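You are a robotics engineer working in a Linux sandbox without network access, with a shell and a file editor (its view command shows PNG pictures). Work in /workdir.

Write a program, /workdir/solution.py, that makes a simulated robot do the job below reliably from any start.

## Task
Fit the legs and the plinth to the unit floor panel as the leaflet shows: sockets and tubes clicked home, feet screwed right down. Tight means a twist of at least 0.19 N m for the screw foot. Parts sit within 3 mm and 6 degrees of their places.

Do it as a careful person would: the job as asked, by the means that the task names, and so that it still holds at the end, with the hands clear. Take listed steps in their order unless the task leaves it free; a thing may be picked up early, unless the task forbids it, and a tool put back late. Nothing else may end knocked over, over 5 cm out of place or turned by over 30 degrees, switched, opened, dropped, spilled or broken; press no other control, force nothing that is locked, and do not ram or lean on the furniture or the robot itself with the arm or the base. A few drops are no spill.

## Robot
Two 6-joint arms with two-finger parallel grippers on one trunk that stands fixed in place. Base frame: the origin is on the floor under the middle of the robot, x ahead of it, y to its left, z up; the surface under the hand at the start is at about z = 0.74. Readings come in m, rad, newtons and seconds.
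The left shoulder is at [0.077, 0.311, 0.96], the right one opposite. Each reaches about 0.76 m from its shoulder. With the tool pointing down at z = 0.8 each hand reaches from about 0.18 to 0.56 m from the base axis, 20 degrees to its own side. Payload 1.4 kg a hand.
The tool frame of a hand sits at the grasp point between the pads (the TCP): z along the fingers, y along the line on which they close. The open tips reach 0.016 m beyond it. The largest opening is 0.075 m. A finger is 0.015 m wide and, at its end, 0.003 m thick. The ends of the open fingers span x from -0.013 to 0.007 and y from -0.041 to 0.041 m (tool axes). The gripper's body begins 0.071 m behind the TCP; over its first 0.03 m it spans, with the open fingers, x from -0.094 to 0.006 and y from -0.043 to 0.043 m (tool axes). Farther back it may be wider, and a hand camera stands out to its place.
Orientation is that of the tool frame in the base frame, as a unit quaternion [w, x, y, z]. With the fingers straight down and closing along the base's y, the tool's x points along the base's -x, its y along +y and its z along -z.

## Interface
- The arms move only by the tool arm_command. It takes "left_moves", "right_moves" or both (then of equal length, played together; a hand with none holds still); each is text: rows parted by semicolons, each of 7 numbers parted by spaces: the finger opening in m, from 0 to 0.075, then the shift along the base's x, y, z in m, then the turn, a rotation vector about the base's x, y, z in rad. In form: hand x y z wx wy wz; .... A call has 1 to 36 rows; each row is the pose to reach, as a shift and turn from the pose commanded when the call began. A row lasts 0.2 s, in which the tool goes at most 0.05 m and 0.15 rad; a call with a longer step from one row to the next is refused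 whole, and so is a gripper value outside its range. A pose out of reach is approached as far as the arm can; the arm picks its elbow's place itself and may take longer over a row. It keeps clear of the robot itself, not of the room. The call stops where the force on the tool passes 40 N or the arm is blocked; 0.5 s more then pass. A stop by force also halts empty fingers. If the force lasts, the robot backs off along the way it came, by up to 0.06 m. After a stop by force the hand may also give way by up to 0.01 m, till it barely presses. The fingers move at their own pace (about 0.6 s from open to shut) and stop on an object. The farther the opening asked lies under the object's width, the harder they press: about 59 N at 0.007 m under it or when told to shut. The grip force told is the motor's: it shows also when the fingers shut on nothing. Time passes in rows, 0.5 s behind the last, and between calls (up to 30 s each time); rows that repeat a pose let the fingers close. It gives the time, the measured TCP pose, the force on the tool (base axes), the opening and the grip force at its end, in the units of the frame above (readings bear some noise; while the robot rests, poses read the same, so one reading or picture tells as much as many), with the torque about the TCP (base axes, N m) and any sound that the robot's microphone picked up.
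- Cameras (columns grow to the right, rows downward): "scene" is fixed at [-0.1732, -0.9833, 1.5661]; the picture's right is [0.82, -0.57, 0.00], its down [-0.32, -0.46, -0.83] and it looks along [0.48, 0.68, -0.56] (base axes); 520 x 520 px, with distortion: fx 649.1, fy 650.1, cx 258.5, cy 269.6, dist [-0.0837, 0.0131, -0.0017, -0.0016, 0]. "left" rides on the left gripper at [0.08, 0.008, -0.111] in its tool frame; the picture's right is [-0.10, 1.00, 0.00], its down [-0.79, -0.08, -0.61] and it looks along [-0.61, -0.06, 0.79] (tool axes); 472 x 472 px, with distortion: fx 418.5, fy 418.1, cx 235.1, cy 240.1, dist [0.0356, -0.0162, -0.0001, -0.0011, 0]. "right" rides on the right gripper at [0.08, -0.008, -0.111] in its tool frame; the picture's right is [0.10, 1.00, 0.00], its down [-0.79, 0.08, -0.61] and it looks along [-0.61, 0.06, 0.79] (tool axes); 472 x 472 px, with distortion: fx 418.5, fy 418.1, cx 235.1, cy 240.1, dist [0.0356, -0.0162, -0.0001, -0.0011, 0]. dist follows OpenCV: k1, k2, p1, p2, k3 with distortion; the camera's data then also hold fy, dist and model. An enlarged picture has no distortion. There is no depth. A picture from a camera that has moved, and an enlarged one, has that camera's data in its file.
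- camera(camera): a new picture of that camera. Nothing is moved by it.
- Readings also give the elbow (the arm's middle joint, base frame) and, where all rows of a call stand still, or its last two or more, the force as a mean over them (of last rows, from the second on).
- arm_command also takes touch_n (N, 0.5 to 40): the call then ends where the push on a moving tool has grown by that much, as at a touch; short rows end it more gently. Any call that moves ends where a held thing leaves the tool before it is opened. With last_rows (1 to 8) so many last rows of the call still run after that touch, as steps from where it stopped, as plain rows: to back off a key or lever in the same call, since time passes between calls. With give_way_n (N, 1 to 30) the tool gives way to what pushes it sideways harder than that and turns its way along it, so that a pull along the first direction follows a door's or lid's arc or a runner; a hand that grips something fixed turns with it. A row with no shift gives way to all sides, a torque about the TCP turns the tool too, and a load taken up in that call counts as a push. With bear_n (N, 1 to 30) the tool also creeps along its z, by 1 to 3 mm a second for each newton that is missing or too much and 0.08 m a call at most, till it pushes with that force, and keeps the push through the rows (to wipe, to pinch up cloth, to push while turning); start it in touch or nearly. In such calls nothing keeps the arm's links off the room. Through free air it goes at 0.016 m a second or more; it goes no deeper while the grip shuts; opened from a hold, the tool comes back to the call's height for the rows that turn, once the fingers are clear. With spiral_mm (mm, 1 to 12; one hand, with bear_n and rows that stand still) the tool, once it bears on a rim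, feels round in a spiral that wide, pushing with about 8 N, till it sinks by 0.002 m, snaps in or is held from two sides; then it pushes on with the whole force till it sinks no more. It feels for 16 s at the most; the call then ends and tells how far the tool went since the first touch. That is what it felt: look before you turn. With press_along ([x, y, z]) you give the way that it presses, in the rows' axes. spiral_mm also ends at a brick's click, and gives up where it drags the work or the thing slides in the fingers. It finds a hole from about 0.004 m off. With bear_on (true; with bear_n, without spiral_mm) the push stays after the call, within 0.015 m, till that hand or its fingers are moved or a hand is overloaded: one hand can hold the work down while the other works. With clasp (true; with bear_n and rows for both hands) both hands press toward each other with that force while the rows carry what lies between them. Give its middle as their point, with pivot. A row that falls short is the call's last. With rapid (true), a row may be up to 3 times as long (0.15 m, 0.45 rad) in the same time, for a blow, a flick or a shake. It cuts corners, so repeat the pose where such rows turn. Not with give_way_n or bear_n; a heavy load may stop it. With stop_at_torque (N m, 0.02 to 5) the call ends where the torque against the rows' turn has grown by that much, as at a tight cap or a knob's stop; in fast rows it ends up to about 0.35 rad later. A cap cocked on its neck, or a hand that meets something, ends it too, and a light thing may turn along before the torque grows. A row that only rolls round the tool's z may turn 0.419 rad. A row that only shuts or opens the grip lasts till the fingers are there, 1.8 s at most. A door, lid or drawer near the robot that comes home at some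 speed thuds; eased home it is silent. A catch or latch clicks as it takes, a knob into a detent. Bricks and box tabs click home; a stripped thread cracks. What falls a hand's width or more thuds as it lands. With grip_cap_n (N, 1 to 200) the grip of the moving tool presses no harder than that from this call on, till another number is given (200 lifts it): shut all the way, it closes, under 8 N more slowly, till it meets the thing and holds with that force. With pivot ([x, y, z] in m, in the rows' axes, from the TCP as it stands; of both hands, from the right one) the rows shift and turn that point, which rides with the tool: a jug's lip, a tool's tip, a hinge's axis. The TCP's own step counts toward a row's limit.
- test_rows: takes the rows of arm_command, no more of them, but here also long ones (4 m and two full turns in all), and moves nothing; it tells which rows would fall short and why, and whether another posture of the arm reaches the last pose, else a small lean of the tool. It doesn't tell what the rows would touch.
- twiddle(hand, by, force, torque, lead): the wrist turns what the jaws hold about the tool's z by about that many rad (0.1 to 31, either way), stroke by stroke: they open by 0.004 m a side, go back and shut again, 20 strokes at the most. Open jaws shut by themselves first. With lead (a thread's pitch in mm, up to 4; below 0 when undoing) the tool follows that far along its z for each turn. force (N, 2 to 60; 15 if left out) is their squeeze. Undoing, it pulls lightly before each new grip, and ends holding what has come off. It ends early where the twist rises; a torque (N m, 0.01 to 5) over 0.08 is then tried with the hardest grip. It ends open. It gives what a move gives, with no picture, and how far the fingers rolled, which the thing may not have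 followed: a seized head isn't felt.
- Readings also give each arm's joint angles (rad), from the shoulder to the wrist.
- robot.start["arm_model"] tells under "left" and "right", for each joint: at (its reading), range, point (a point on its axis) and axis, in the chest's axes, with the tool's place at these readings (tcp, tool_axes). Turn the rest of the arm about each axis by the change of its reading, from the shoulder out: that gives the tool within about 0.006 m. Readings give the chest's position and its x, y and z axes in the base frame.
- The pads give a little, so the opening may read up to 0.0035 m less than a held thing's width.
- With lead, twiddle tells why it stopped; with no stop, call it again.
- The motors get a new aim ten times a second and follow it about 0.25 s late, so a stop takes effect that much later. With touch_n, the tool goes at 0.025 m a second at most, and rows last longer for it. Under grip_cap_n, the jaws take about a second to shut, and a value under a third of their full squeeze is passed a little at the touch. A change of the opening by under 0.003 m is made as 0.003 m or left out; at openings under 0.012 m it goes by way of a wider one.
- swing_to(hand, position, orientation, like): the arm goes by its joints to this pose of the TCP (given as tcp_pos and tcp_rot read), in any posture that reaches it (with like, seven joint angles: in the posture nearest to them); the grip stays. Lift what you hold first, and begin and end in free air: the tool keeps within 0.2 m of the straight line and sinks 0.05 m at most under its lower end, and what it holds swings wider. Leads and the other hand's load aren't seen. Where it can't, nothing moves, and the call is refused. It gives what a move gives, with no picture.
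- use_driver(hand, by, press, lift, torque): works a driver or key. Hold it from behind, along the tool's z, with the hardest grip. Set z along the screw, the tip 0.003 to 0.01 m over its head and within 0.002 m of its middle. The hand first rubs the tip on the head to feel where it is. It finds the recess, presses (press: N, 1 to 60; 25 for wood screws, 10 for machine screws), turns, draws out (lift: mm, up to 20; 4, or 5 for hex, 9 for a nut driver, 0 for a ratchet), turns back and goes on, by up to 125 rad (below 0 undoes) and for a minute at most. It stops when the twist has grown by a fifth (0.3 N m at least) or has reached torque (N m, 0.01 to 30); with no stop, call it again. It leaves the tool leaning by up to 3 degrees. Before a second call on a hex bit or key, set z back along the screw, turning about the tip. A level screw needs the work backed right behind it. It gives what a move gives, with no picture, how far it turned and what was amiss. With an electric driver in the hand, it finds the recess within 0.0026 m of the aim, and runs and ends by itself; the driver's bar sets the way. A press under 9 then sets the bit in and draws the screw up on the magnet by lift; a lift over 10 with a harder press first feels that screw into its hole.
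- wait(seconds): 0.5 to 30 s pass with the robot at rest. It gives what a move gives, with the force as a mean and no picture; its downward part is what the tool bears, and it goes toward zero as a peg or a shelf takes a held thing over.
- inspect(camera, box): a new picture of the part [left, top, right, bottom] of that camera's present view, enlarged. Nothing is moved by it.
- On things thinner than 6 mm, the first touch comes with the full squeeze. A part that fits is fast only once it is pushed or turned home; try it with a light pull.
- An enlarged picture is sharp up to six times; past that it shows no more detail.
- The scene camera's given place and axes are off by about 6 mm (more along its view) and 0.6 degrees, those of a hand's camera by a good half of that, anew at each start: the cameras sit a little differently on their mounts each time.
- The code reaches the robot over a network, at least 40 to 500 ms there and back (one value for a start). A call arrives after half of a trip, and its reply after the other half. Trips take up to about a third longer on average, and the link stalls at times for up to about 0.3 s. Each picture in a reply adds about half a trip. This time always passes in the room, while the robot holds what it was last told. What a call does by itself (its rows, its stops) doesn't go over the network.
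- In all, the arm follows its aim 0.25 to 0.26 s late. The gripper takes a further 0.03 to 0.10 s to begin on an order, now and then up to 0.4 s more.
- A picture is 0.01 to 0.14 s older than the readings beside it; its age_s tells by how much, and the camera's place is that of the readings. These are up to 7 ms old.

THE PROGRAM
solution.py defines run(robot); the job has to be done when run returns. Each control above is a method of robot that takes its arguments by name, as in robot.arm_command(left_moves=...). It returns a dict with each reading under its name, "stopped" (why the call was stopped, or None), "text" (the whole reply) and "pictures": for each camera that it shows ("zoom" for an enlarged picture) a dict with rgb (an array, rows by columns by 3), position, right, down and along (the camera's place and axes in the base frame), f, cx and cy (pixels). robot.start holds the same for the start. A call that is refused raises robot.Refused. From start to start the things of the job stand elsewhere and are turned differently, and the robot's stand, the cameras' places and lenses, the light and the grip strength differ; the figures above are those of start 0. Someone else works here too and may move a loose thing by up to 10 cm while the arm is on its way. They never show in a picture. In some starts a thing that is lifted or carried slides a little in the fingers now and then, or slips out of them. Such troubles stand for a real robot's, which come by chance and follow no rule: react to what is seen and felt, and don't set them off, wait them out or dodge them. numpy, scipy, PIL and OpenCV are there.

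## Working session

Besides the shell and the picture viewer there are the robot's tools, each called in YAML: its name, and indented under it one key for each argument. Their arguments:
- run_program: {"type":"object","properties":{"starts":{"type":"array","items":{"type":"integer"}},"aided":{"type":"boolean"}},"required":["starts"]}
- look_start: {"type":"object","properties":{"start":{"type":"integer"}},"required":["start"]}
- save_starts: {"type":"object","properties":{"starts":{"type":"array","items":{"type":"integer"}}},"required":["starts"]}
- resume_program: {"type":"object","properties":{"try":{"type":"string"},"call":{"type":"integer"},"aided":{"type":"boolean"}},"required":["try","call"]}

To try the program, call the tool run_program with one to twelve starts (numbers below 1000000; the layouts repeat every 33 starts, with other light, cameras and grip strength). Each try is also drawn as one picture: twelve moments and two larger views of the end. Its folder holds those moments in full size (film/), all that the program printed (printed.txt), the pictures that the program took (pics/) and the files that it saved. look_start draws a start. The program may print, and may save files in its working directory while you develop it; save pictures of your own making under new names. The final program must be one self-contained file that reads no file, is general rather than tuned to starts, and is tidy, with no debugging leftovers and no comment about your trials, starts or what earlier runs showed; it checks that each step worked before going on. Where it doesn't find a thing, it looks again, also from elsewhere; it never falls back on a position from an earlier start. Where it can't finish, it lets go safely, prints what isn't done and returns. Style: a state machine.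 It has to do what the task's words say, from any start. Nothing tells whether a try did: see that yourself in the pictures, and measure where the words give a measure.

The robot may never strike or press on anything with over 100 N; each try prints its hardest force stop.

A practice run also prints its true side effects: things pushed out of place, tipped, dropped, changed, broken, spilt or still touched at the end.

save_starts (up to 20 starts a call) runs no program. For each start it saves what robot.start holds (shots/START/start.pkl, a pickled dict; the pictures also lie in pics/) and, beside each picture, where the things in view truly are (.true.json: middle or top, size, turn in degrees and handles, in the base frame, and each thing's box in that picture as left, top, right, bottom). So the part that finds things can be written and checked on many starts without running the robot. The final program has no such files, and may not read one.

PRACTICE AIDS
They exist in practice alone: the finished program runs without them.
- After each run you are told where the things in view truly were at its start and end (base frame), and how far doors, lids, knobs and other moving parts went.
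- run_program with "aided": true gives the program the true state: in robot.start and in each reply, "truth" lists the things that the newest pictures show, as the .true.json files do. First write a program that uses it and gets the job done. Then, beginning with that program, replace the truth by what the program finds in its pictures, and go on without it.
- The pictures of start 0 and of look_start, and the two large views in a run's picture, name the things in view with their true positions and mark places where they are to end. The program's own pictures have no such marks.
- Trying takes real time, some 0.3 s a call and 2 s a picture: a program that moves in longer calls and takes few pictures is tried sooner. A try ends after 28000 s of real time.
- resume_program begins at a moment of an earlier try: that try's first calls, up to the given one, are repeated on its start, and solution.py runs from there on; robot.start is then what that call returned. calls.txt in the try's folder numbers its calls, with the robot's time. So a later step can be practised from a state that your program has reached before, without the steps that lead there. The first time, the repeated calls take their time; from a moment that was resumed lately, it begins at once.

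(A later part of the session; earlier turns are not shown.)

```bash
cd /workdir && cat src/00_head.py src/10_geometry.py src/20_arm.py src/30_things.py
```

```text
"""Fits the legs and the plinth to the unit floor panel, in the order of the leaflet."""
import itertools

import cv2
import numpy as np
from scipy.optimize import least_squares
from scipy.spatial.transform import Rotation

cv2.setNumThreads(1)
DEG = np.pi / 180
UP = np.array([0.0, 0.0, 1.0])
TABLE = 0.74
CHANCE = np.random.default_rng(0)


class Setback(Exception):
    """A step did not work; where: the place at which things are no longer as they were believed to be."""

    def __init__(self, why, where=None):
        super().__init__(why)
        self.where = where
# ---------------------------------------------------------------- poses (4 x 4, singly or stacked)

def shift(x=0.0, y=0.0, z=0.0):
    pose = np.tile(np.eye(4), np.broadcast(x, y, z).shape + (1, 1))
    pose[..., 0, 3], pose[..., 1, 3], pose[..., 2, 3] = x, y, z
    return pose


def spin(axis, angle):
    i, j = {"x": (1, 2), "y": (2, 0), "z": (0, 1)}[axis]
    pose = np.tile(np.eye(4), np.shape(angle) + (1, 1))
    pose[..., i, i] = pose[..., j, j] = np.cos(angle)
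    pose[..., j, i] = np.sin(angle)
    pose[..., i, j] = -np.sin(angle)
    return pose


def inverse(pose):
    return np.linalg.inv(pose)


def place(pose, points):
    return points @ np.swapaxes(pose[..., :3, :3], -1, -2) + pose[..., None, :3, 3]


def origin(pose):
    return pose[..., :3, 3]


def axis_of(pose, axis):
    return pose[..., :3, "xyz".index(axis)]


def heading(pose):
    return np.arctan2(pose[..., 1, 0], pose[..., 0, 0])


def lean_of(pose):
    return np.arccos(np.clip(pose[..., 2, 2], -1, 1))


def moved(pose, by):
    pose = pose.copy()
    pose[..., :3, 3] += by
    return pose


def twisted(pose, twist, pivot):
    """The pose turned about the pivot by twist[3:] and shifted by twist[:3]."""
    turn = Rotation.from_rotvec(twist[3:]).as_matrix()
    change = shift(*(pivot + twist[:3] - turn @ pivot))
    change[:3, :3] = turn
    return change @ pose


def between(start, end):
    """Shift and rotation vector that lead from one pose to another."""
    turn = end[..., :3, :3] @ np.swapaxes(start[..., :3, :3], -1, -2)
    return np.concatenate([origin(end) - origin(start), Rotation.from_matrix(turn).as_rotvec()], -1)


def blend(start, end, shares):
    """Poses at these shares of the straight way from start to end."""
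    twist = between(start, end)
    return np.array([twisted(start, twist * share, origin(start)) for share in shares])


def glide(start, end, step=0.01):
    """Poses in steps along that way, without the start."""
    twist = between(start, end)
    count = int(max(norm(twist[:3]), 0.25 * norm(twist[3:])) / step) + 1
    return blend(start, end, np.arange(1, count + 1) / count)


def norm(vectors):
    return np.linalg.norm(vectors, axis=-1)


def unit(vectors):
    return vectors / (norm(vectors)[..., None] + 1e-12)


def wrapped(angle):
    return (angle + np.pi) % (2 * np.pi) - np.pi


def grid(*values):
    return [v.ravel() for v in np.meshgrid(*values, indexing="ij")]


def pointing(yaw, tilt):
    """Tool axes with the fingers down, tilted away from the hand camera, then turned by yaw."""
    return spin("z", yaw) @ spin("y", np.pi - np.asarray(tilt))
# ---------------------------------------------------------------- the arms

UPPER_ARM = 0.264
FOREARM = np.array([0.245, 0.06])
WRIST = 0.074
HAND = shift(0.1663, 0, -0.044) @ spin("y", np.pi / 2)
LOWEST = np.array([-2.0, -1.0, -1.5, -1.536, -1.536, -2.059])
HIGHEST = np.array([2.0, 2.0, 1.45, 1.536, 1.536, 2.059])
STIFFNESS = np.array([80.0, 80.0, 80.0, 10.0, 10.0, 10.0])
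OPEN = 0.075


class Arm:
    """Kinematics of one arm, and the gap between its readings, its commands and where it truly is.

    The links lie off the readings by an offset, by sag under their weight and by play in the gears.
    aim is the command that stands. The readings trail it by a droop and by up to a dead band; lag says how much of
    that (-1 to 1) is taken up, and more is a push on something. push is the force and torque that the tool is to
    put on what it touches.
    """

    GEAR_PLAY = np.array([0.14, 0.09, 0.03, 0.0, 0.07, 0.02]) * DEG
    FRICTION = np.array([0.38, 0.3, 0.55, 0.68, 0.72, 0.74]) * DEG
    LOAD_FRICTION = np.array([0, 0.125, 0.08, 0.45, 0.8, 0]) * DEG
    DROOP_GAIN = np.array([0.05, 0.35, 0.45, 0.5, 0.15, 0.1])

    def __init__(self, name, start):
        self.name = name
        self.side = 1 if name == "left" else -1
        self.base = np.array([0.06, 0.3 * self.side, 0.96])
        self.offset, self.droop, self.stiction = np.zeros(6), np.zeros(6), np.ones(6)
        self.flex = np.array([0.05, 0.05, 0.05, 1.0, 0.7, 0.7]) * DEG
        self.opening = OPEN
        self.load, self.held_width = None, 0.0
        self.push = None
        self.note(start)
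        self.aim, self.unsure = self.read, np.full(6, 0.1)
        self.given_mount = inverse(self.forward(self.read)) @ camera_pose(start["pictures"][name])
        self.mount = self.given_mount

    def note(self, reply):
        q = reply[self.name + "_joint angles"]
        self.read = np.array([-self.side * q[0], q[1], q[3] - np.pi / 2, q[4],
                              self.side * (q[5] - np.pi / 2), -self.side * q[6]])
        self.force = np.array(reply[self.name + "_force"])
        self.torque = np.array(reply[self.name + "_ft_torque"])
        self.width = reply[self.name + "_gripper_width"]

    def links(self, joints):
        """The frames behind each joint, and the tool's."""
        q = np.moveaxis(joints, -1, 0)
        steps = [shift(*self.base) @ spin("z", q[0]), shift(0.02) @ spin("y", q[1]),
                 shift(z=UPPER_ARM) @ spin("y", q[2]), shift(FOREARM[0], 0, FOREARM[1]) @ spin("y", q[3]),
                 shift(WRIST) @ spin("z", q[4]), spin("x", q[5]), HAND]
        return list(itertools.accumulate(steps, np.matmul))

    def forward(self, joints):
        return self.links(joints)[-1]

    def solve(self, tool):
        """Joint angles for tool poses, and how far (rad) they keep from all limits; below 0: out of reach."""
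        wrist = tool @ inverse(HAND)
        x, y, z = np.moveaxis(origin(wrist) - self.base, -1, 0)
        swing = np.arctan2(y, x)
        m = spin("z", -swing) @ wrist
        pitch = np.arctan2(-m[..., 2, 0], m[..., 0, 0])
        pitch = np.where(pitch < -2, pitch + 2 * np.pi, pitch)
        out, rise = np.hypot(x, y) - 0.02 - WRIST * np.cos(pitch), z + WRIST * np.sin(pitch)
        span, fore = np.hypot(out, rise), norm(FOREARM)
        at_shoulder = np.arccos(np.clip((UPPER_ARM ** 2 + span ** 2 - fore ** 2) / (2 * UPPER_ARM * span), -1, 1))
        at_wrist = np.arccos(np.clip((fore ** 2 + span ** 2 - UPPER_ARM ** 2) / (2 * fore * span), -1, 1))
        shoulder = np.pi / 2 - np.arctan2(rise, out) - at_shoulder
        slope = np.arctan2(FOREARM[1], FOREARM[0]) - np.arctan2(rise, out) + at_wrist
        joints = np.stack([swing, shoulder, slope - shoulder, pitch - slope, np.arcsin(np.clip(m[..., 1, 0], -1, 1)),
                           np.arctan2(-m[..., 1, 2], m[..., 1, 1])], -1)
        read = joints - self.offset
        room = np.minimum(read - LOWEST, HIGHEST - read).min(-1)
        room = np.minimum(room, 1.4 - np.abs(joints[..., 4]))
        return joints, np.minimum(room, 8 * (UPPER_ARM + fore - span))

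    def gravity(self, joints):
        links = self.links(joints)
        weights = [(origin(links[2]), 1.15), (origin(links[3]), 0.75), (origin(links[4]), 0.55),
                   (origin(links[5]) + 0.06 * axis_of(links[5], "x"), 0.7)]
        moments = [sum(np.sum(axis_of(links[j], axis) * np.cross(at - origin(links[j]), -9.81 * mass * UP), -1)
                       for at, mass in weights[min(max(j - 1, 0), 3):]) for j, axis in enumerate("zyyyzx")]
        return np.stack(moments, -1)

    def moments(self, joints, push):
        """The joint torques that make the tool push with a force and a torque."""
        links = self.links(joints)
        return np.stack([np.sum(axis_of(link, axis) * (np.cross(origin(links[-1]) - origin(link), push[:3]) + push[3:]), -1)
                         for link, axis in zip(links, "zyyyzx")], -1)

    def bias(self, joints):
        return self.offset + self.flex * self.gravity(joints)

    def band(self, joints):
        return self.stiction * (self.FRICTION + self.LOAD_FRICTION * np.abs(self.gravity(joints)))

    def slack(self, lag):
        return -self.GEAR_PLAY * np.clip(lag, -1, 1)

    def true(self, read, lag):
        strain = self.flex * STIFFNESS * self.band(read) * (lag - np.clip(lag, -1.3, 1.3))
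        return read + self.bias(read + self.offset) + self.slack(lag) - strain

    @property
    def joints(self):
        return self.true(self.read, self.lag)

    @property
    def tool(self):
        return self.forward(self.joints)

    @property
    def lag(self):
        return (self.aim - self.read - self.droop) / self.band(self.read)

    @property
    def span(self):
        """How far the fingers will be apart."""
        return self.width if self.load else self.opening

    def aims(self, path):
        """Commands that take the links along a path of true joint angles, and the lag at each."""
        joints = np.vstack([self.joints, path])
        wanted = joints - self.bias(joints)
        lags = [np.clip(self.lag, -1.3, 1.3)]
        for step in np.diff(wanted, axis=0):
            lags.append(np.clip(lags[-1] + step / (0.08 * DEG), np.minimum(lags[-1], -1), np.maximum(lags[-1], 1)))
        lags = np.array(lags)
        aims = wanted - self.slack(lags) + lags * self.band(wanted) + self.droop
        if self.push is not None:
            aims += (1 / STIFFNESS + self.flex) * self.moments(joints, self.push)
        aims[0] = self.aim
        return aims, lags

    def observe(self, reply, aim, lag):
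        """Takes the readings after a command, and learns from the joints that it dragged through free air.

        After a stop (no aim) the robot commands about the pose it has got to.
        """
        before = self.read
        self.note(reply)
        if aim is None:
            self.aim, self.unsure = self.read, np.full(6, 0.8)
            return
        self.aim = aim
        dragged = (np.abs(self.read - before) > 0.3 * DEG) & (np.abs(lag) > 0.95) & (self.push is None)
        miss = dragged * (self.lag - np.sign(lag))
        if np.abs(miss).max() > 2.5:
            self.unsure = np.full(6, 0.8)
        self.aim = aim - self.unsure * miss * self.band(self.read)
        miss = (1 - self.unsure) * np.clip(miss, -1, 1)
        self.droop = self.droop + self.DROOP_GAIN * miss * self.band(self.read)
        self.stiction = self.stiction * (1 + 0.05 * miss * np.sign(lag))
        self.unsure = np.maximum(self.unsure / (1 + dragged * self.unsure), 0.04)


def drive(robot, paths, hold=2, **options):
    """Sends arms along paths of true joint angles (of equal length) and returns the last reply."""
    plans = {arm: np.hstack(arm.aims(np.atleast_2d(path))) for arm, path in paths.items()}
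    needs = []
    for arm, plan in plans.items():
        tools = arm.forward(plan[:, :6])
        steps = between(tools[:-1], tools[1:])
        needs += [norm(steps[:, :3]) / 0.045, norm(steps[:, 3:]) / 0.135]
    counts = np.max(needs, 0).astype(int) + 1
    ticks = np.concatenate([[0]] + [k + np.arange(1, n + 1) / n for k, n in enumerate(counts)] + [[len(counts)] * hold])
    plans = {arm: np.array([np.interp(ticks, np.arange(len(plan)), column) for column in plan.T]).T
             for arm, plan in plans.items()}
    for first in range(0, len(ticks) - 1, 36):
        last = min(first + 36, len(ticks) - 1)
        moves = {}
        for arm, plan in plans.items():
            tools = arm.forward(plan[first:last + 1, :6])
            moves[arm.name + "_moves"] = as_rows(arm.opening, between(tools[0], tools[1:]))
        reply = robot.arm_command(**moves, **options)
        unknown = reply["stopped"] or "out of reach" in reply["text"] or "bear_n" in options
        for arm, plan in plans.items():
            arm.observe(reply, None if unknown else plan[last, :6], plan[last, 6:])
        if reply["stopped"]:
            break
    return reply


def as_rows(opening, twists):
    return "; ".join(" ".join(f"{value:.5f}" for value in (opening, *twist)) for twist in twists)


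def camera_pose(picture):
    pose = shift(*picture["position"])
    pose[:3, :3] = Rotation.from_matrix(np.c_[picture["right"], picture["down"], picture["along"]]).as_matrix()
    return pose
# ---------------------------------------------------------------- the things, as sets of convex pieces

class Piece:
    """A box in the frame of its thing, given in mm."""

    def __init__(self, xs, ys, zs):
        bounds = np.array([xs, ys, zs]) / 1000
        self.centre, self.half = bounds.mean(1), np.abs(bounds[:, 1] - bounds[:, 0]) / 2
        self.corners = self.skin = self.centre + self.half * list(itertools.product((-1, 1), repeat=3))

    def beyond(self, offset):
        return offset - self.half

    def distance(self, points):
        beyond = self.beyond(np.abs(points - self.centre))
        return norm(np.maximum(beyond, 0)) + np.minimum(beyond.max(-1), 0)


class Drum(Piece):
    """An upright cylinder; foot and crown say how far in and how far along its two rims are cut back."""

    def __init__(self, radius, low, high, x=0, y=0, foot=(0.6, 0.6), crown=(0.6, 0.6)):
        super().__init__((x - radius, x + radius), (y - radius, y + radius), (low, high))
        around = np.c_[np.cos(np.arange(40) * np.pi / 20), np.sin(np.arange(40) * np.pi / 20)]
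        rings = [(radius - foot[0], low), (radius, low + foot[1]), (radius, high - crown[1]), (radius - crown[0], high)]
        self.corners = np.vstack([np.c_[r * around + (x, y), np.full(40, z)] for r, z in rings]) / 1000
        self.skin = self.corners[40:120:5]

    def beyond(self, offset):
        return np.stack([norm(offset[..., :2]) - self.half[0], offset[..., 2] - self.half[2]], -1)


class Kind:
    """A sort of thing. looks: the parts of it whose outlines show in pictures; rests: the tilts at which it lies still."""

    def __init__(self, name, tone, pieces, rests=(0,), looks=None):
        self.name, self.tone, self.pieces, self.rests, self.looks = name, tone, pieces, rests, looks or [self]
        self.corners = np.vstack([piece.corners for piece in pieces])
        self.middle = (self.corners.min(0) + self.corners.max(0)) / 2
        self.radius = norm(self.corners - self.middle).max()
        self.skin = np.vstack([piece.skin for piece in pieces])

    def resting(self, x, y, floor, yaw=0.0, tilt=0.0):
        """The pose on a floor, with the middle over x, y."""
        pose = spin("z", yaw) @ spin("y", tilt) @ shift(*-self.middle)
        return moved(pose, (x, y, floor - place(pose, self.corners)[:, 2].min()))


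class Thing:
    def __init__(self, kind, pose):
        self.kind, self.pose = kind, pose
        self.seat, self.home, self.turned, self.vote = None, False, 0.0, 0.0

    @property
    def middle(self):
        return place(self.pose, self.kind.middle[None])[0]


# Panel: origin in the middle of its top, y to the plinth side. Socket: origin under the flange. Tube: origin at the
# closed end. Foot: origin at the end of the thread. Clip: origin under the ring, y to the eye. Plinth: origin in the
# middle of its face's lower edge, pins toward -y.
HOLES = np.array([(-0.105, 0.048, 0), (0.105, 0.048, 0), (-0.105, -0.075, 0), (0.105, -0.075, 0)])
HOLE_RADIUS = 0.0075
PANEL = Kind("panel", "wood", [Piece((-150, 150), (-115, 115), (-18, 0))])
HOLDER = Kind("holder", "wood", [Piece((-80, 80), (-80, 80), (-22, 0))])
SOCKET = Kind("socket", "black", [Drum(7, -12, 0), Drum(28, 0, 3.2, foot=(0, 0), crown=(0, 0)),
                                  Drum(21.1, 3, 24, crown=(1, 1))], (0, 30, 109, 180))
TUBE = Kind("tube", "black", [Drum(16, 0, 100)], (0, 90))
FOOT = Kind("foot", "black", [Drum(11.9, 0, 16, foot=(1.8, 1.8)), Drum(16, 16, 27),
                              Drum(27.2, 26.5, 40, foot=(0.2, 0.2), crown=(7, 1.6))], (0, 59, 90, 180))
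CLIP = Kind("clip", "grey", [Drum(20.8, 0, 16, foot=(0.2, 0.2), crown=(0.2, 0.2)), Piece((-5, 5), (19, 31), (0, 16)),
                             Drum(7.75, 0, 16, y=37, foot=(0.2, 0.2), crown=(0.2, 0.2))])
BRACKETS = Kind("brackets", "pale", [piece for x in (-105, 105) for piece in (
    Piece((x - 11, x + 11), (-1.5, 0), (38, 64)), Piece((x - 4.8, x + 4.8), (-14.3, 0), (41.5, 51)),
    Drum(3, 26.3, 42, x, -9.5, foot=(1.2, 1.5)))])
BOARD = Kind("board", "navy", [Piece((-150, 150), (0, 16), (0, 120))])
PLINTH = Kind("plinth", "navy", BOARD.pieces + BRACKETS.pieces, looks=[BOARD, BRACKETS])
# How high over the panel each part sits when it is home, and how far it has then gone in.
SEATS = {SOCKET: (0.0, 0.012), TUBE: (0.0048, 0.0192), CLIP: (0.024, 0.0808), FOOT: (0.0888, 0.016)}
THREAD_LENGTH, THREAD_PITCH = 0.009, 0.003
PLINTH_SEAT = shift(y=0.0945)
PLATFORM = Kind("platform", None, [Piece((-110, 165), (-425, 425), (700, 835)), Drum(35, 830, 1600, x=-70),
                                   Drum(55, 830, 1000, 60, -300), Drum(55, 830, 1000, 60, 300)])
UNSEEN = Kind("unseen things", None, [Piece((150, 1100), (-800, 800), (700, 885)), Piece((640, 1100), (-800, 800), (700, 1100))])
UNSEEN_WALL = Kind("unseen wall", None, [Piece((-400, 1100), (590, 800), (700, 1600))])
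ROOM = Kind("walls and leaflet", None, [Piece((-900, 700), (745, 900), (0, 900)), Piece((520, 700), (-900, 900), (0, 900)),
                                        Piece((295, 520), (-230, 230), (0, 80)), Piece((335, 520), (-230, 230), (0, 330))])
```

```bash
cd /workdir && cat src/50_planner.py src/60_rig.py
```

```text
# ---------------------------------------------------------------- keeping clear

def hand_balls():
    """Balls that cover the shut fingers, the gripper and its camera: centres, radii, and the side each opens to."""
    back, across = grid([0, 0.08, 0.17, 0.28, 0.42, 0.58, 0.76, 0.93], [0, 0.5, 1])
    radius = 0.0018 + 0.007 * back
    finger = np.c_[0.006 - radius - across * (0.018 + 0.054 * back - 2 * radius), radius, 0.0142 - 0.085 * back, radius]
    finger = np.vstack([finger, finger[back > 0.4] + np.outer(back[back > 0.4], (0, 0.01, 0, 0))])
    x, y = grid([-0.08, -0.056, -0.032, -0.008], [-0.031, 0, 0.031])
    rest = np.vstack([np.c_[x, y, np.full(12, -0.086), np.full(12, 0.022)], (-0.044, 0, -0.125, 0.04),
                      (-0.044, 0, -0.165, 0.04), (0.092, 0.008, -0.126, 0.022), (0.092, -0.008, -0.126, 0.022),
                      (0.055, 0, -0.132, 0.012), (0.02, 0, -0.138, 0.012)])
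    balls = np.vstack([finger, finger * (1, -1, 1, 1), rest])
    return balls[:, :3], balls[:, 3], np.repeat([1, -1, 0], [len(finger), len(finger), len(rest)])


BALLS, RADII, JAW_SIDES = hand_balls()


def arm_balls(links):
    """Centres of balls along the wrist and forearm."""
    elbow, joint, wrist = (origin(links[k]) for k in (2, 3, 4))
    motor = wrist + 0.06 * axis_of(links[3], "z")
    return np.stack([motor, joint, (2 * joint + elbow) / 3, (joint + 2 * elbow) / 3, elbow], -2)


def room_around(points, radii, things, floor=TABLE):
    """The least distance of each set of balls from the floor and the things; 0.05 at most."""
    least = np.minimum((points[..., 2] - radii).min(-1) - floor, 0.05)
    for thing in things:
        near = norm(points - thing.middle) - radii < thing.kind.radius + least[..., None]
        if near.any():
            local = place(inverse(thing.pose), points[near])
            gaps = np.full(near.shape, np.inf)
            gaps[near] = np.min([piece.distance(local) for piece in thing.kind.pieces], 0)
            least = np.minimum(least, (gaps - radii).min(-1))
    return least


def balls_of(arm, joints, opening=None, load=None):
    """Centres and radii of balls that cover the arm and its load (a thing in the tool's frame)."""
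    links = arm.links(joints)
    opening = np.asarray(arm.span if opening is None else opening)
    points = [place(links[-1], BALLS + opening[..., None, None] * np.outer(JAW_SIDES, (0, 0.5, 0))), arm_balls(links)]
    if load:
        points.append(place(links[-1] @ load.pose, load.kind.skin))
    points = np.concatenate(points, -2)
    return points, np.pad(np.append(RADII, [0.05] * 5), (0, points.shape[-2] - len(RADII) - 5))


def clearance(arm, joints, things, opening=None, load=None):
    return room_around(*balls_of(arm, joints, opening, load), things)


def arm_as_thing(arm, joints=None):
    """The arm and its load, with room to spare."""
    links = arm.links(arm.joints if joints is None else joints)
    hand = [(-0.02, 0, -0.04), (-0.04, 0, -0.13), (0.07, 0, -0.12)] + ([arm.load.middle] if arm.load else [])
    centres = np.vstack([place(links[-1], np.array(hand)), arm_balls(links)]) * 1000
    radii = [65] * 3 + [45] * (len(hand) - 3) + [65] * 5
    return Thing(Kind("arm", None, [Drum(r, z - r, z + r, x, y) for (x, y, z), r in zip(centres, radii)]), shift())


def hand_as_thing(arm):
    """The hand as another camera sees it."""
    gap = 500 * arm.span
    fingers = [Piece((-11 - 55 * back, 7), (side * gap, side * (gap + 4 + 24 * back)), (16 - 87 * back, 34 - 87 * back))
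               for back in (0.2, 0.4, 0.6, 0.8, 1.0) for side in (1, -1)]
    body = [Piece((-94, 8), (-48, 48), (-104, -69)), Drum(42, -220, -100, x=-44), Piece((0, 114), (-28, 28), (-148, -104))]
    return Thing(Kind("hand", None, fingers + body), arm.tool)


def joint_line(arm, corners, step=0.04):
    """Joint angles along straight pieces between the corners, without the first."""
    path = []
    for start, end in zip(corners[:-1], corners[1:]):
        tools = arm.forward(np.linspace(start, end, 6))
        steps = between(tools[:-1], tools[1:])
        count = int(5 * max(norm(steps[:, :3]).max(), 0.33 * norm(steps[:, 3:]).max()) / step) + 1
        path.append(np.linspace(start, end, count + 1)[1:])
    return np.vstack(path)


def route(arm, goal, things, margin=0.018):
    """A path of joint angles to the goal that keeps clear of the things, or None."""
    start = arm.joints
    ends = clearance(arm, np.array([start, goal]), things, load=arm.load)
    places = origin(arm.forward(np.array([start, goal])))

    def is_clear(corners):
        path = joint_line(arm, corners, 0.012)
        away = norm(origin(arm.forward(path))[:, None] - places)
        needed = np.minimum(margin, (ends - 0.002 + 0.15 * away).min(1))
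        return np.all(clearance(arm, path, things, load=arm.load) > needed)

    def raised(joints, by):
        """The hand that much higher, drawn in and tilted as far as it takes."""
        tool, outward = arm.forward(joints), spin("z", joints[0])
        for inward, tilt in sorted(itertools.product((0, 0.03, 0.07, 0.14), np.arange(0, 0.9, 0.15)),
                                   key=lambda pair: pair[0] + pair[1] / 4):
            twist = np.r_[by * UP - inward * axis_of(outward, "x"), -tilt * axis_of(outward, "y")]
            found, room = arm.solve(twisted(tool, twist, origin(tool)))
            if room > 0.02:
                return found
        return joints

    if is_clear([start, goal]):
        return joint_line(arm, [start, goal])
    rises = (0, 0.04, 0.08, 0.13, 0.19, 0.26)
    tops = [[raised(end, by) if by else end for by in rises] for end in (start, goal)]
    for i, j in sorted(itertools.product(range(len(rises)), repeat=2), key=sum)[1:]:
        if is_clear([start, tops[0][i], tops[1][j], goal]):
            return joint_line(arm, [start, tops[0][i], tops[1][j], goal])
    for _ in range(60):
        i, j = CHANCE.integers(0, 4, 2)
        via = np.clip((tops[0][4] + tops[1][4]) / 2 + CHANCE.normal(0, 0.35, 6), LOWEST + 0.15, HIGHEST - 0.15)
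        if is_clear([start, tops[0][i], via, tops[1][j], goal]):
            return joint_line(arm, [start, tops[0][i], via, tops[1][j], goal])
    return None


def viewpoints(arm, points, distances, things, count=1500, pixel=(0.0, -0.15), margin=0.03):
    """Free postures, drawn by lot, whose hand camera looks at one of the points."""
    aims = np.atleast_2d(points)[CHANCE.integers(0, len(np.atleast_2d(points)), count)]
    bearing = np.arctan2(aims[:, 1] - arm.base[1], aims[:, 0] - arm.base[0])
    tools = (pointing(bearing + CHANCE.uniform(-0.9, 0.9, count), CHANCE.uniform(-0.5, 0.7, count))
             @ spin("z", CHANCE.uniform(-1.3, 1.3, count)))
    cameras = tools @ arm.mount
    sights = cameras[:, :3, :3] @ np.append(pixel, 1)
    tools = moved(tools, aims - sights * CHANCE.uniform(*distances, (count, 1)) - origin(cameras))
    joints, room = arm.solve(tools)
    apart = np.minimum(*(norm((origin(poses) - arm.base)[:, :2]) for poses in (tools, tools @ arm.mount)))
    joints = joints[(room > 0.08) & (apart > 0.13)]
    return joints[clearance(arm, joints, things, load=arm.load) > margin]
# ---------------------------------------------------------------- moving and looking

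class Rig:
    """Both arms with their cameras, and what is known of the things around them."""

    def __init__(self, robot):
        self.robot = robot
        self.arms = [Arm(name, robot.start) for name in ("right", "left")]
        self.casts = {"right": 0.3, "left": 0.3}
        self.frames = {name: picture["rgb"].shape[:2] for name, picture in robot.start["pictures"].items()}
        self.latest = {}
        self.panel, self.clicks = None, 0
        self.things = [Thing(PLATFORM, shift())]

    def other(self, arm):
        return self.arms[1 - self.arms.index(arm)]

    def obstacles(self, *left_out):
        return [thing for thing in self.things if thing not in left_out]

    def loose(self, kind):
        return [thing for thing in self.things if thing.kind is kind and thing.seat is None]

    def fitted(self, kind=None, hole=None):
        return [thing for thing in self.things if thing.seat and kind in (None, thing.kind) and hole in (None, thing.seat[1])]

    def seat(self, kind, hole):
        return self.panel.pose @ (PLINTH_SEAT if kind is PLINTH else shift(*HOLES[hole] + SEATS[kind][0] * UP))

    def place_panel(self, pose):
        """Takes a new pose of the panel, and with it of all that is fitted to it."""
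        change = shift(*origin(pose)[:2], self.panel.pose[2, 3]) @ spin("z", heading(pose)) @ inverse(self.panel.pose)
        for thing in [self.panel] + self.fitted():
            thing.pose = change @ thing.pose

    def resting(self, arm):
        return np.array([0.45 * arm.side, -0.2, 0.25, 1.35, 0, 0])

    def park(self, arm):
        if np.abs(arm.joints - self.resting(arm)).max() > 0.2:
            self.travel(arm, self.resting(arm), hold=0, alone=False)

    def move(self, paths, hold=2, **options):
        reply = drive(self.robot, paths, hold, **options)
        self.clicks += "snap" in reply["text"] or "click" in reply["text"]
        for arm in paths:
            if arm.load and arm.width < arm.held_width - 0.005:
                where, arm.load = origin(arm.tool), None
                raise Setback(f"a part slipped out of the {arm.name} hand", where)
        return reply

    def slide(self, arm, *tools, step=0.012, hold=2):
        """Goes straight from pose to pose."""
        path = np.vstack([glide(start, end, step) for start, end in zip((arm.tool,) + tools, tools)])
        return self.move({arm: arm.solve(path)[0]}, hold)

    def back_off(self, arm):
        """Draws the hand away from what it is close to."""
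        arm.push = None
        tools = way_out(arm.tool, LIFT)
        if clearance(arm, arm.joints, self.things, load=arm.load) < 0.015 and arm.solve(np.array(tools))[1].min() > 0:
            self.slide(arm, *tools)

    def set_jaws(self, openings, **options):
        for arm, opening in openings.items():
            arm.opening = opening
        reply = self.robot.arm_command(**{arm.name + "_moves": as_rows(arm.opening, np.zeros((1, 6))) for arm in openings},
                                       **options)
        for arm in openings:
            arm.note(reply)

    def travel(self, arm, goal, hold=2, alone=True):
        """Goes to the joint angles through free air, slowly at the end so that no joint coasts."""
        if alone:
            self.park(self.other(arm))
        for _ in range(3):
            path = route(arm, goal, self.things + [arm_as_thing(self.other(arm))])
            if path is None:
                self.back_off(arm)
                continue
            last_step = goal - np.vstack([arm.joints, path])[-2]
            if not self.move({arm: np.vstack([path[:-1], goal - np.outer((0.45, 0.15, 0), last_step)])}, hold)["stopped"]:
                return
        raise Setback(f"no free way for the {arm.name} arm")

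    def settle(self, arm, tool, within=0.0007):
        """Nudges the arm until the tool is at the pose."""
        for _ in range(3):
            miss = between(arm.tool, tool)
            if norm(miss[:3]) < within and norm(miss[3:]) < 12 * within:
                break
            self.move({arm: arm.solve(tool)[0]})

    def look(self, arm, at=None, field=0.14):
        """A picture by the arm's camera; or an enlarged one that spans so wide a field at a point."""
        box = np.array([0, 0, *self.frames[arm.name][::-1]])
        if at is not None:
            whole = self.latest[arm.name]
            seen = place(inverse(arm.tool @ arm.mount), at[None])[0]
            half = np.clip(whole.focal * field / 2 / seen[2], 45, box[2] / 2)
            middle = np.clip(whole.centre + whole.focal * seen[:2] / seen[2], half, box[2:] - half)
            box = np.r_[middle - half, middle + half].round()
        picture = self.robot.inspect(camera=arm.name, box=[int(edge) for edge in box])["pictures"]["zoom"]
        view = View(picture, arm, self.casts[arm.name])
        if at is None:
            self.latest[arm.name] = view
        else:
            view.white = whole.white
        return view

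    def can_travel(self, arm, goal):
        return route(arm, goal, self.things + [arm_as_thing(self.other(arm))]) is not None

    def tour(self, arm, postures):
        """A picture from each posture to which there is a way, nearest first."""
        postures, views = list(postures), []
        while postures:
            self.park(self.other(arm))
            goal = postures.pop(int(np.argmin([norm(joints - arm.joints) for joints in postures])))
            if self.can_travel(arm, goal):
                self.travel(arm, goal)
                views.append(self.look(arm))
        return views

    def peer(self, points, distances, facing=np.zeros(3)):
        """A picture by a free hand that shows as many of the points as can be, and looks about the given way."""
        options = []
        for arm in (arm for arm in self.arms if not arm.load):
            other = self.other(arm)
            things = self.things + [arm_as_thing(other, None if other.load else self.resting(other))]
            solid = [thing for thing in self.things if thing.kind.tone in ("black", "navy")] + things[-1:]
            for joints in viewpoints(arm, points, distances, things, 4000, margin=0.015)[:120]:
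                camera = arm.forward(joints) @ arm.mount
                merit = (self.latest[arm.name].would_show(camera, points, solid).mean() - 0.02 * norm(joints - arm.joints)
                         + 0.6 * unit(points.mean(0) - origin(camera)) @ facing)
                options.append((merit, arm, joints))
        for _, arm, joints in sorted(options, key=lambda option: -option[0])[:20]:
            if not self.other(arm).load:
                self.park(self.other(arm))
            if self.can_travel(arm, joints):
                self.travel(arm, joints, alone=False)
                return self.look(arm)
        raise Setback("no place to look from")

    def sweep(self, arm):
        """Pictures of the table ahead of the arm, from heights that are safe whatever stands there."""
        postures = []
        for bearing, out in itertools.product((-40, -10, 20), (0.24, 0.4)):
            tools = (shift(*arm.base[:2], 0.955) @ spin("z", bearing * DEG * arm.side) @ shift(out)
                     @ pointing(0, np.arange(-0.4, 0.5, 0.05)))
            joints, room = arm.solve(tools)
            postures.append(joints[np.argmax(room > 0.08)])
        return self.tour(arm, postures)

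    def cover(self, points, views, times, arms, worth=0.015, farthest=0.55):
        """More pictures, until each of the points has been seen from so many sides, or no picture is worth while."""
        options = [(view.arm, None, view.pose, view) for view in views]
        for arm in arms:
            sample = self.latest[arm.name]
            near = points[norm(points - arm.base) < 0.85]
            postures = viewpoints(arm, near, (0.22, farthest - 0.05), self.things, margin=0.015)[:250] if len(near) else []
            options += [(arm, joints, arm.forward(joints) @ arm.mount, sample) for joints in postures]
        rays = np.array([points - origin(pose) for _, _, pose, _ in options])
        solid = [thing for thing in self.things if thing.kind in (PLINTH, TUBE)]
        seen = np.array([sample.would_show(pose, points, solid) for _, _, pose, sample in options]) & (norm(rays) < farthest)
        rays, fresh, counts, chosen = rays / norm(rays)[..., None], seen.copy(), np.zeros(len(points)), []
        for turn in range(len(views) + 20):
            gains = fresh @ np.maximum(times - counts, 0)
            best = turn if turn < len(views) else int(np.argmax(gains))
            if turn >= len(views):
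                if gains[best] <= worth * len(points):
                    break
                chosen.append(options[best])
            counts += fresh[best]
            fresh &= ~(seen[best] & (np.sum(rays * rays[best], -1) > np.cos(15 * DEG)))
        return [view for arm in arms for view in self.tour(arm, [joints for own, joints, _, _ in chosen if own is arm])]

    def find_panel(self, arms):
        """Takes the panel's pose afresh from wide views."""
        half, views = PANEL.pieces[0].half[:2], []
        table = Map(0.004, TABLE + 0.018, origin(self.panel.pose), (0.33, 0.33))
        for around, times, least in ((0.0, 1, 0.78), (0.0, 2, 0.7), (0.1, 2, 0.45)):
            points = np.column_stack(grid(*np.linspace(-half - around, half + around, 6).T, [0]))
            views += self.cover(place(self.panel.pose, points), views, times, arms, 0.08)
            rough = table.match(table.wood(views), half, heading(self.panel.pose) + np.arange(-40, 41, 2) * DEG)[1]
            options = []
            for start, favour in ((self.panel.pose, 0.05), (moved(rough, table.height * UP), 0)):
                legs = [Thing(part.kind, start @ inverse(self.panel.pose) @ part.pose) for part in self.fitted()]
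                found = Thing(PANEL, Fit(views, PANEL, start, [0.01, 0.01, 0, 0, 0, 0.04], (16, 10, 6, 4, 3), legs).pose)
                options.append((agreement(found, views, legs) + favour, found))
            quality, found = max(options, key=lambda option: option[0])
            say("  find_panel", len(views), (between(self.panel.pose, found.pose) * 1e3).round(1), [round(option[0], 2) for option in options])  # dev
            for view in views: keep(f"wide{views.index(view)}", view, [found])  # dev
            if quality > least:
                return self.place_panel(found.pose)
        raise Setback("the panel is not in sight")

    def balance(self, name, views):
        self.casts[name] = colour_cast(views)
        for view in views:
            view.cast = self.casts[name]
```

```bash
cd /workdir && cat src/55_grips.py src/70_handling.py
```

```text
# ---------------------------------------------------------------- grips, and the moves that bring a part to its seat

PAD = np.array([-0.003, 0.0, 0.008])
YAWS = spin("z", np.arange(0, 360, 10) * DEG)
LIFT = 0.02
HOVER = 0.008
FUSSY = 5.0
DRAG_OPENING = 0.056
GENTLE, FIRM = 6, 200
# The tilts at which a part may be left for a new grip. A foot that leans only a little rights itself.
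LEANING_RESTS = {SOCKET: (30, 109), TUBE: (90,), CLIP: (), FOOT: (12, 59, 90)}


def across(heights, tilts, width):
    """Grips that close across a thing's axis at these heights: tool poses, the thing's widths, and the squeezes."""
    heights, tilts = np.broadcast_arrays(heights, tilts)
    return shift(z=heights) @ pointing(0, tilts * DEG) @ shift(*-PAD), np.full(len(tilts), width), np.full(len(tilts), FIRM)


def by_the_rim():
    """The same for grips on both faces of a foot's plate. They reach far, as the hand can lie low on its side.

    The plate is a wedge, so the fingers go in up to the neck and squeeze gently.
    """
    tilts, rolls = grid((72, 66), (-90, 90))
    poses = shift(-0.011, 0, 0.0332) @ pointing(0, tilts * DEG) @ spin("z", rolls * DEG) @ shift(0.003, 0, -0.016)
    return poses, np.full(len(tilts), 0.02), np.full(len(tilts), GENTLE)


def grips_on(kind):
    """The grips on a kind of part, in its frame; the poses are laid out as turns about its axis by styles."""
    slight, steep, under = np.arange(-40, 61, 5), np.arange(70, 121, 10), np.arange(130, 231, 10)
    raised = 0.003 * np.minimum(np.abs(slight) / 25, 1)
    if kind is SOCKET:
        families = [across(0.0225 + raised, slight, 0.042), across(0.016, np.r_[steep, -steep, -50, -60], 0.042),
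                    across(0.004, under, 0.056)]
    elif kind is TUBE:
        families = [across(*grid([0.025, 0.05, 0.075], np.arange(0, 360, 10)), 0.032)]
    elif kind is CLIP:
        families = [across(0.0115 + raised, slight, 0.042)]
    else:
        families = [across(0.032, np.r_[slight, steep, -steep, -50, -60], 0.055), across(0.028, under, 0.055), by_the_rim()]
    poses, widths, squeezes = (np.concatenate(column) for column in zip(*families))
    return YAWS[:, None] @ poses, widths, squeezes


GRIPS = {kind: grips_on(kind) for kind in SEATS}


def opening_for(width):
    return np.minimum(width + np.minimum(0.022, 0.78 * width), OPEN)


def way_out(tools, rise):
    """The tool poses above, along the faces of the pads, and farther out, to look from."""
    up = unit(UP - axis_of(tools, "y") * tools[..., 2, 1:2])
    back = up - axis_of(tools, "z")
    risen = moved(tools, rise * up)
    return risen, moved(risen, 0.04 * back / np.maximum(norm(back), 0.1)[..., None])


def effort(arm, tools, rise, things, openings, fussy=1.0, spare=1.0):
    """How awkward it is to work at the tool poses and to come and go; infinite where there is too little to spare."""
    costs = np.full(tools.shape[:-2], np.inf)
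    able = (arm.solve(tools)[1] > 0.03 * spare) & (tools[..., 2, 2] < 0)
    tools, openings = tools[able], np.broadcast_to(openings, able.shape)[able]
    joints, room = arm.solve(np.array([tools, *way_out(tools, rise)]))
    room, balls = room.min(0), balls_of(arm, joints, openings)
    below = room_around(*balls, [thing for thing in things if thing.kind.tone == "wood"]).min(0)
    beside = room_around(*balls, [thing for thing in things if thing.kind.tone != "wood"], 0).min(0)
    stretch = np.maximum(-0.72 - joints[0, :, 2], 0)
    cost = (fussy * (lean_of(tools @ spin("x", np.pi)) ** 2 + 3 * tools[:, 2, 1] ** 2) + 5 * (fussy - 1) * stretch ** 2
            + 0.1 * norm(joints[0, :, 4:]) ** 2 + 0.03 / np.maximum(room, 0.01)
            + 2 * np.maximum(1 - below / 0.008, 0) ** 2 + 2 * np.maximum(1 - beside / 0.011, 0) ** 2)
    costs[able] = np.where((room > 0.03 * spare) & (np.minimum(below, beside) > 0.004 * spare - 0.003), cost, np.inf)
    return costs


class Station:
    """A pose at which a part is taken or left, with the effort of each grip (arms by turns by styles).

    role: "seat", "rest", "source", or "cramped source", where the fingers open only a little wider than the part and
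    may brush its neighbours. Gentle grips are a last resort, and do not serve at a seat.
    """

    def __init__(self, arms, part, things, role):
        self.pose, self.final, cramped = part.pose, role == "seat", role == "cramped source"
        rise, fussy = (SEATS[part.kind][1] + HOVER, FUSSY) if self.final else (LIFT, 1.0)
        grips, widths, squeezes = GRIPS[part.kind]
        self.openings = widths + 0.011 if cramped else opening_for(widths)
        self.taking = np.where(squeezes == FIRM, 0, np.inf if self.final else 1.5) + [
            effort(arm, part.pose @ grips, rise, things + [part], self.openings - 0.003 * cramped, fussy, 1 - 0.7 * cramped)
            for arm in arms]
        self.leaving = self.taking if part.kind is CLIP else self.taking.min(1, keepdims=True) + lean_of(part.pose)


class Move:
    """The easiest way to bring a part from one station to another in one grip."""

    def __init__(self, arms, part, start, end):
        costs = start.taking + end.leaving
        hand, turn, style = np.unravel_index(np.argmin(costs), costs.shape)
        grips, widths, squeezes = GRIPS[part.kind]
        self.grip, self.width, self.squeeze, self.opening = grips[turn, style], widths[style], squeezes[style], start.openings[style]
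        self.cost, self.arm, self.part, self.goal, self.final = costs.min(), arms[hand], part, end.pose, end.final


def free_spots(arms, panel, things):
    """A few places on the panel and on the table where there is room to leave a part."""
    x, y = grid(np.arange(-0.14, 0.2, 0.02), np.arange(-0.6, 0.61, 0.02))
    spots = np.c_[x + panel[0, 3], y + panel[1, 3], np.full(len(x), TABLE)]
    inward = np.min(PANEL.pieces[0].half[:2] - np.abs(place(inverse(panel), spots)[:, :2]), 1)
    spots[inward > 0.055, 2] = panel[2, 3]
    room = np.full(len(spots), 0.09)
    for thing in things:
        heights = (0.005, 0.03) if thing.kind is not PANEL else (0.012,)
        gaps = np.min([piece.distance(place(inverse(thing.pose), spots + height * UP))
                       for piece in thing.kind.pieces for height in heights], 0)
        room = np.minimum(room, np.where((thing.kind is PANEL) & (inward > 0.055), 1, gaps))
    room[norm(spots[:, None] - place(panel, HOLES)).min(1) < 0.045] = 0
    wishes = [(0.4, 0.0)] + [arm.base[:2] + (out, 0) for arm in arms for out in (0.3, 0.48)]
    best = {int(np.argmax(np.where(room > 0.04, 4 * room - norm(spots[:, :2] - wish), -9))) for wish in wishes}
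    return [spots[k] for k in sorted(best) if room[k] > 0.04]


def rests_at(kind, spots, tilts):
    """Poses in which a part may be left at the spots."""
    return [kind.resting(*spot, turn * DEG, tilt * DEG) for spot in spots for tilt in tilts
            for turn in (range(0, 360, 60) if kind is CLIP or tilt % 180 else [0])]


def plan_move(arms, parts, seat, panel, things, role):
    """The first move of the easiest way to bring one of the parts to the seat, by way of rests where need be; or None."""
    kind = parts[0].kind
    goal = Station(arms, Thing(kind, seat), things, "seat")
    starts = [Station(arms, part, [thing for thing in things if thing is not part], role) for part in parts]
    stations, onward, ways = [goal], [0.0], []
    spots = free_spots(arms, panel, things)
    for tilts, enough in (((), 0.0), ((0,), 1.8), (LEANING_RESTS[kind], 4.0)):
        if ways and ways[0][0] < goal.leaving.min() + enough:
            break
        stations += [Station(arms, Thing(kind, pose), things, "rest") for pose in rests_at(kind, spots, tilts)]
        steps = np.array([[np.min(start.taking + end.leaving) + 0.7 for end in stations] for start in stations])
        onward = np.append(0, np.full(len(stations) - 1, np.inf))
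        for _ in range(3):
            onward = np.minimum(onward, (steps + onward).min(1))
        moves = [(Move(arms, part, start, end), rest) for part, start in zip(parts, starts) for end, rest in zip(stations, onward)]
        ways = sorted(((move.cost + rest, move) for move, rest in moves if move.cost + rest < np.inf), key=lambda way: way[0])
    return ways[0][1] if ways else None


def plan_drag(arms, tubes, things):
    """The easiest way to draw a lying tube sideways with the open fingers held high, from where they can't get round it:
    the arm, and its tool poses at the start and the end; or None."""
    ways = []
    for tube, arm, sign in itertools.product(tubes, arms, (1, -1)):
        others = [thing for thing in things if thing is not tube]
        by = 0.025 * sign * np.cross(UP, axis_of(tube.pose, "z"))
        line = place(tube.pose, np.outer(np.linspace(0, 0.1, 11), UP))
        before, after = (room_around(line + share * by, 0.0, others, 0)[()] for share in (0, 1))
        if lean_of(tube.pose) > 1 and after > before + 0.008:
            tilts, turns = grid(np.arange(-20, 51, 10) * DEG, (0, np.pi))
            along = np.arctan2(*axis_of(tube.pose, "z")[1::-1])
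            starts = shift(*tube.middle + 0.017 * UP) @ pointing(along + turns, tilts) @ shift(*-PAD)
            ends = moved(starts, 1.5 * by)
            costs = sum(effort(arm, tools, LIFT, others, DRAG_OPENING, spare=0.3) for tools in (starts, ends)) - 50 * after
            ways.append((costs.min(), arm, starts[np.argmin(costs)], ends[np.argmin(costs)]))
    best = min(ways, key=lambda way: way[0], default=(np.inf,))
    return best[1:] if best[0] < np.inf else None
# ---------------------------------------------------------------- taking and leaving a part

def relocate(rig, view, part):
    """Takes the part's pose from a close view."""
    others = in_front(rig.obstacles(part), view, part.middle)
    fit = best_fit([view], part.kind, part.pose, freedom(part, 0.004), others)
    if part.kind is CLIP:
        turned = [Fit([view], CLIP, fit.pose @ spin("z", turn * DEG), freedom(part, 0.004), (10, 6, 3, 2), others)
                  for turn in range(20, 360, 20)]
        fit = max([fit] + turned, key=lambda other: other.matched + 6 * (other is fit))
    say("  relocate", part.kind.name, (between(part.pose, fit.pose) * 1e3).round(0), fit.matched, round(fit.share, 2))  # dev
    keep("relocate", view, [Thing(part.kind, fit.pose)])  # dev
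    if fit.share < (0.45 if part.kind.tone == "black" else 0.3):
        raise Setback(f"the {part.kind.name} is not where it was", part.middle)
    part.pose = fit.pose


def sight_load(rig, arm):
    """Takes a picture, and from it how the load sits in the fingers."""
    view, load = rig.look(arm), arm.load
    others = [thing for thing in rig.things if thing.kind.tone == load.kind.tone]
    fit = best_fit([view], load.kind, view.tool @ load.pose, [0.002] * 3 + [0.02] * 3, others, origin(view.tool))
    say("  in hand", (between(view.tool @ load.pose, fit.pose) * 1e3).round(1), fit.matched, round(fit.share, 2))  # dev
    keep("hand", view, [Thing(load.kind, fit.pose)])  # dev
    if fit.share > 0.3:
        load.pose = inverse(view.tool) @ fit.pose
    return view


def reach_for(rig, arm, tool):
    """Lowers the open hand to the pose, where it may brush something."""
    above = way_out(tool, LIFT)[0]
    for _ in range(3):
        rig.slide(arm, above)
        rig.settle(arm, above, 0.003)
        arm.push = np.zeros(6)
        rig.slide(arm, tool, step=0.007)
        rig.settle(arm, tool, 0.002)
        say("  reach", (between(tool, arm.tool) * 1e3).round(1))  # dev
        if norm(origin(tool) - origin(arm.tool)) < 0.0045:
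            return
        rig.slide(arm, way_out(arm.tool, LIFT)[0], hold=0)
        arm.push = None
    raise Setback(f"something is in the {arm.name} hand's way", origin(tool))


def take(rig, move):
    """Picks the part up. Returns False, with the part left alone, if a close look calls for another plan."""
    arm, part = move.arm, move.part
    arm.opening = move.opening
    rig.travel(arm, arm.solve(way_out(part.pose @ move.grip, LIFT)[1])[0])
    view, planned = rig.look(arm), part.pose
    relocate(rig, view, part)
    change, tool = between(planned, part.pose), part.pose @ move.grip
    if (part.kind is TUBE and tell_ends(part, [view], rig.obstacles(part)) or norm(change[:3]) > 0.008
            or norm(change[3:]) > 12 * DEG or arm.solve(tool)[1] < 0.005):
        return False
    reach_for(rig, arm, tool)
    rig.set_jaws({arm: 0.0}, grip_cap_n=int(move.squeeze))
    say("  shut", round(arm.width, 4), (between(tool, arm.tool) * 1e3).round(1), arm.force)  # dev
    if not move.width - 0.006 < arm.width < move.width + 0.004:
        let_go(rig, arm, move.opening, LIFT)
        raise Setback(f"the {part.kind.name} was missed", part.middle)
    aside = inverse(arm.tool) @ tool
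    aside[1, 3] = 0.0
    rig.things.remove(part)
    arm.load, arm.held_width, part.pose = part, arm.width, aside @ inverse(move.grip)
    risen = moved(arm.tool, (LIFT + 0.005) * UP)
    rig.slide(arm, risen, hold=0)
    arm.push = None
    rig.slide(arm, way_out(risen, 0)[1])
    sight_load(rig, arm)
    return True


def drag(rig, arm, start, end):
    """Draws a thing along between the open fingers."""
    arm.opening = DRAG_OPENING
    rig.travel(arm, arm.solve(way_out(start, LIFT)[1])[0])
    reach_for(rig, arm, start)
    rig.slide(arm, end, step=0.003)
    let_go(rig, arm, DRAG_OPENING, LIFT)


def let_go(rig, arm, opening, rise):
    """Opens the fingers and draws the hand clear."""
    arm.load = None
    rig.set_jaws({arm: opening}, grip_cap_n=FIRM)
    risen, out = way_out(arm.tool, rise)
    rig.slide(arm, risen, hold=0)
    arm.push = None
    rig.slide(arm, out)


def best_tool(rig, arm, poses, rise, fussy):
    """The easiest tool pose that puts the load at one of the poses, turned about its axis if it is round; or None."""
    turns = YAWS[:1] if arm.load.kind is CLIP else spin("z", np.arange(0, 360, 5) * DEG)
    tools = (np.reshape(poses, (-1, 1, 4, 4)) @ turns @ inverse(arm.load.pose)).reshape(-1, 4, 4)
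    costs = effort(arm, tools, rise, rig.things, opening_for(arm.held_width), fussy, 0.2)
    return tools[np.argmin(costs)] if np.isfinite(costs).any() else None


def set_down(rig, arm, rest=None):
    """Leaves the load at a pose in which it rests; or else wherever and however that is easiest.

    If the fingers stand out below it, it is let go from a little higher.
    """
    part = arm.load
    anywhere = rests_at(part.kind, free_spots(rig.arms, rig.panel.pose, rig.things), (0,) + LEANING_RESTS[part.kind])
    for gap, rests in itertools.product((0, 0.004, 0.01), (rest, anywhere)):
        tool = None if rests is None else best_tool(rig, arm, shift(z=gap) @ np.reshape(rests, (-1, 4, 4)), LIFT, 1.0)
        if tool is not None:
            break
    else:
        raise Setback(f"no place for the {part.kind.name}")
    rest = moved(tool @ part.pose, -gap * UP)
    rig.travel(arm, arm.solve(way_out(tool, LIFT)[1])[0])
    sight_load(rig, arm)
    tool = moved(rest, gap * UP) @ inverse(part.pose)
    rig.slide(arm, moved(tool, LIFT * UP), moved(tool, 0.01 * UP))
    arm.push = np.zeros(6)
    rig.slide(arm, moved(tool, -0.004 * UP), step=0.004)
    say("  down", (between(tool, arm.tool) * 1e3).round(1), arm.force)  # dev
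    part.pose = moved(rest, (origin(arm.tool @ part.pose) - origin(rest)) * (1, 1, 0))
    if part.kind is FOOT and lean_of(rest) < 20 * DEG:
        part.pose = FOOT.resting(*origin(part.pose)[:2], place(rest, FOOT.corners)[:, 2].min())
    rig.things.append(part)
    let_go(rig, arm, opening_for(arm.held_width), LIFT)
```

```bash
cd /workdir && cat dev/s.sh dev/tr.sh; grep -n "MOVE foot\|SETBACK\|END" runs/046_start85/trace.txt | cut -c1-200
```

```text
#!/bin/bash
# s.sh run_start from to [grep -v pattern]
awk -v a=$2 -v b=$3 '{n=substr($1,2)+0} n>=a&&n<=b' /workdir/runs/$1/trace.txt | grep -Ev "${4:-XXXX}" | cut -c1-${W:-125}
#!/bin/bash
# tr.sh [run folder prefix] [grep pattern]: print traces
cd /workdir/runs; p=${1:-$(ls | tail -1 | cut -c1-3)}
for d in ${p}*; do echo "== $d"; grep -E "${2:-.}" $d/trace.txt | cut -c1-${W:-170}; done
202:[417 778s] SETBACK take the clip was missed
234:[513 960s] MOVE foot 0 left [ 0.39 -0.03  0.76] 1 tilt 36 final 2.5000
281:[623 1190s] MOVE foot 1 right [ 0.46 -0.26  0.76] 0 tilt 30 final 1.9000
331:[743 1421s] MOVE foot 2 right [ 0.79 -0.31  0.76] 0 tilt 66 ('rest', array([ 0.42, -0.31,  0.75]), 59) 11.3000
337:[754 1454s] SETBACK set_down a part slipped out of the right hand
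341:[793 1527s] MOVE foot 2 left [0.76 0.23 0.76] 0 tilt 50 ('rest', array([0.41, 0.33, 0.74]), 12) 8.1000
348:[809 1580s] MOVE foot 2 left [0.41 0.33 0.76] 0 tilt 15 final 0.6000
388:[885 1752s] SETBACK choose no foot can be brought to its seat
392:[933 1875s] SETBACK choose no foot can be brought to its seat
396:[979 1978s] SETBACK choose no foot can be brought to its seat
400:[1027 2100s] SETBACK choose no foot can be brought to its seat
404:[1077 2222s] SETBACK choose no foot can be brought to its seat
408:[1125 2337s] SETBACK choose no foot can be brought to its seat
412:[1173 2451s] SETBACK choose no foot can be brought to its seat
413:[1174 2481s] END ['foot 4'] 9 setbacks
```

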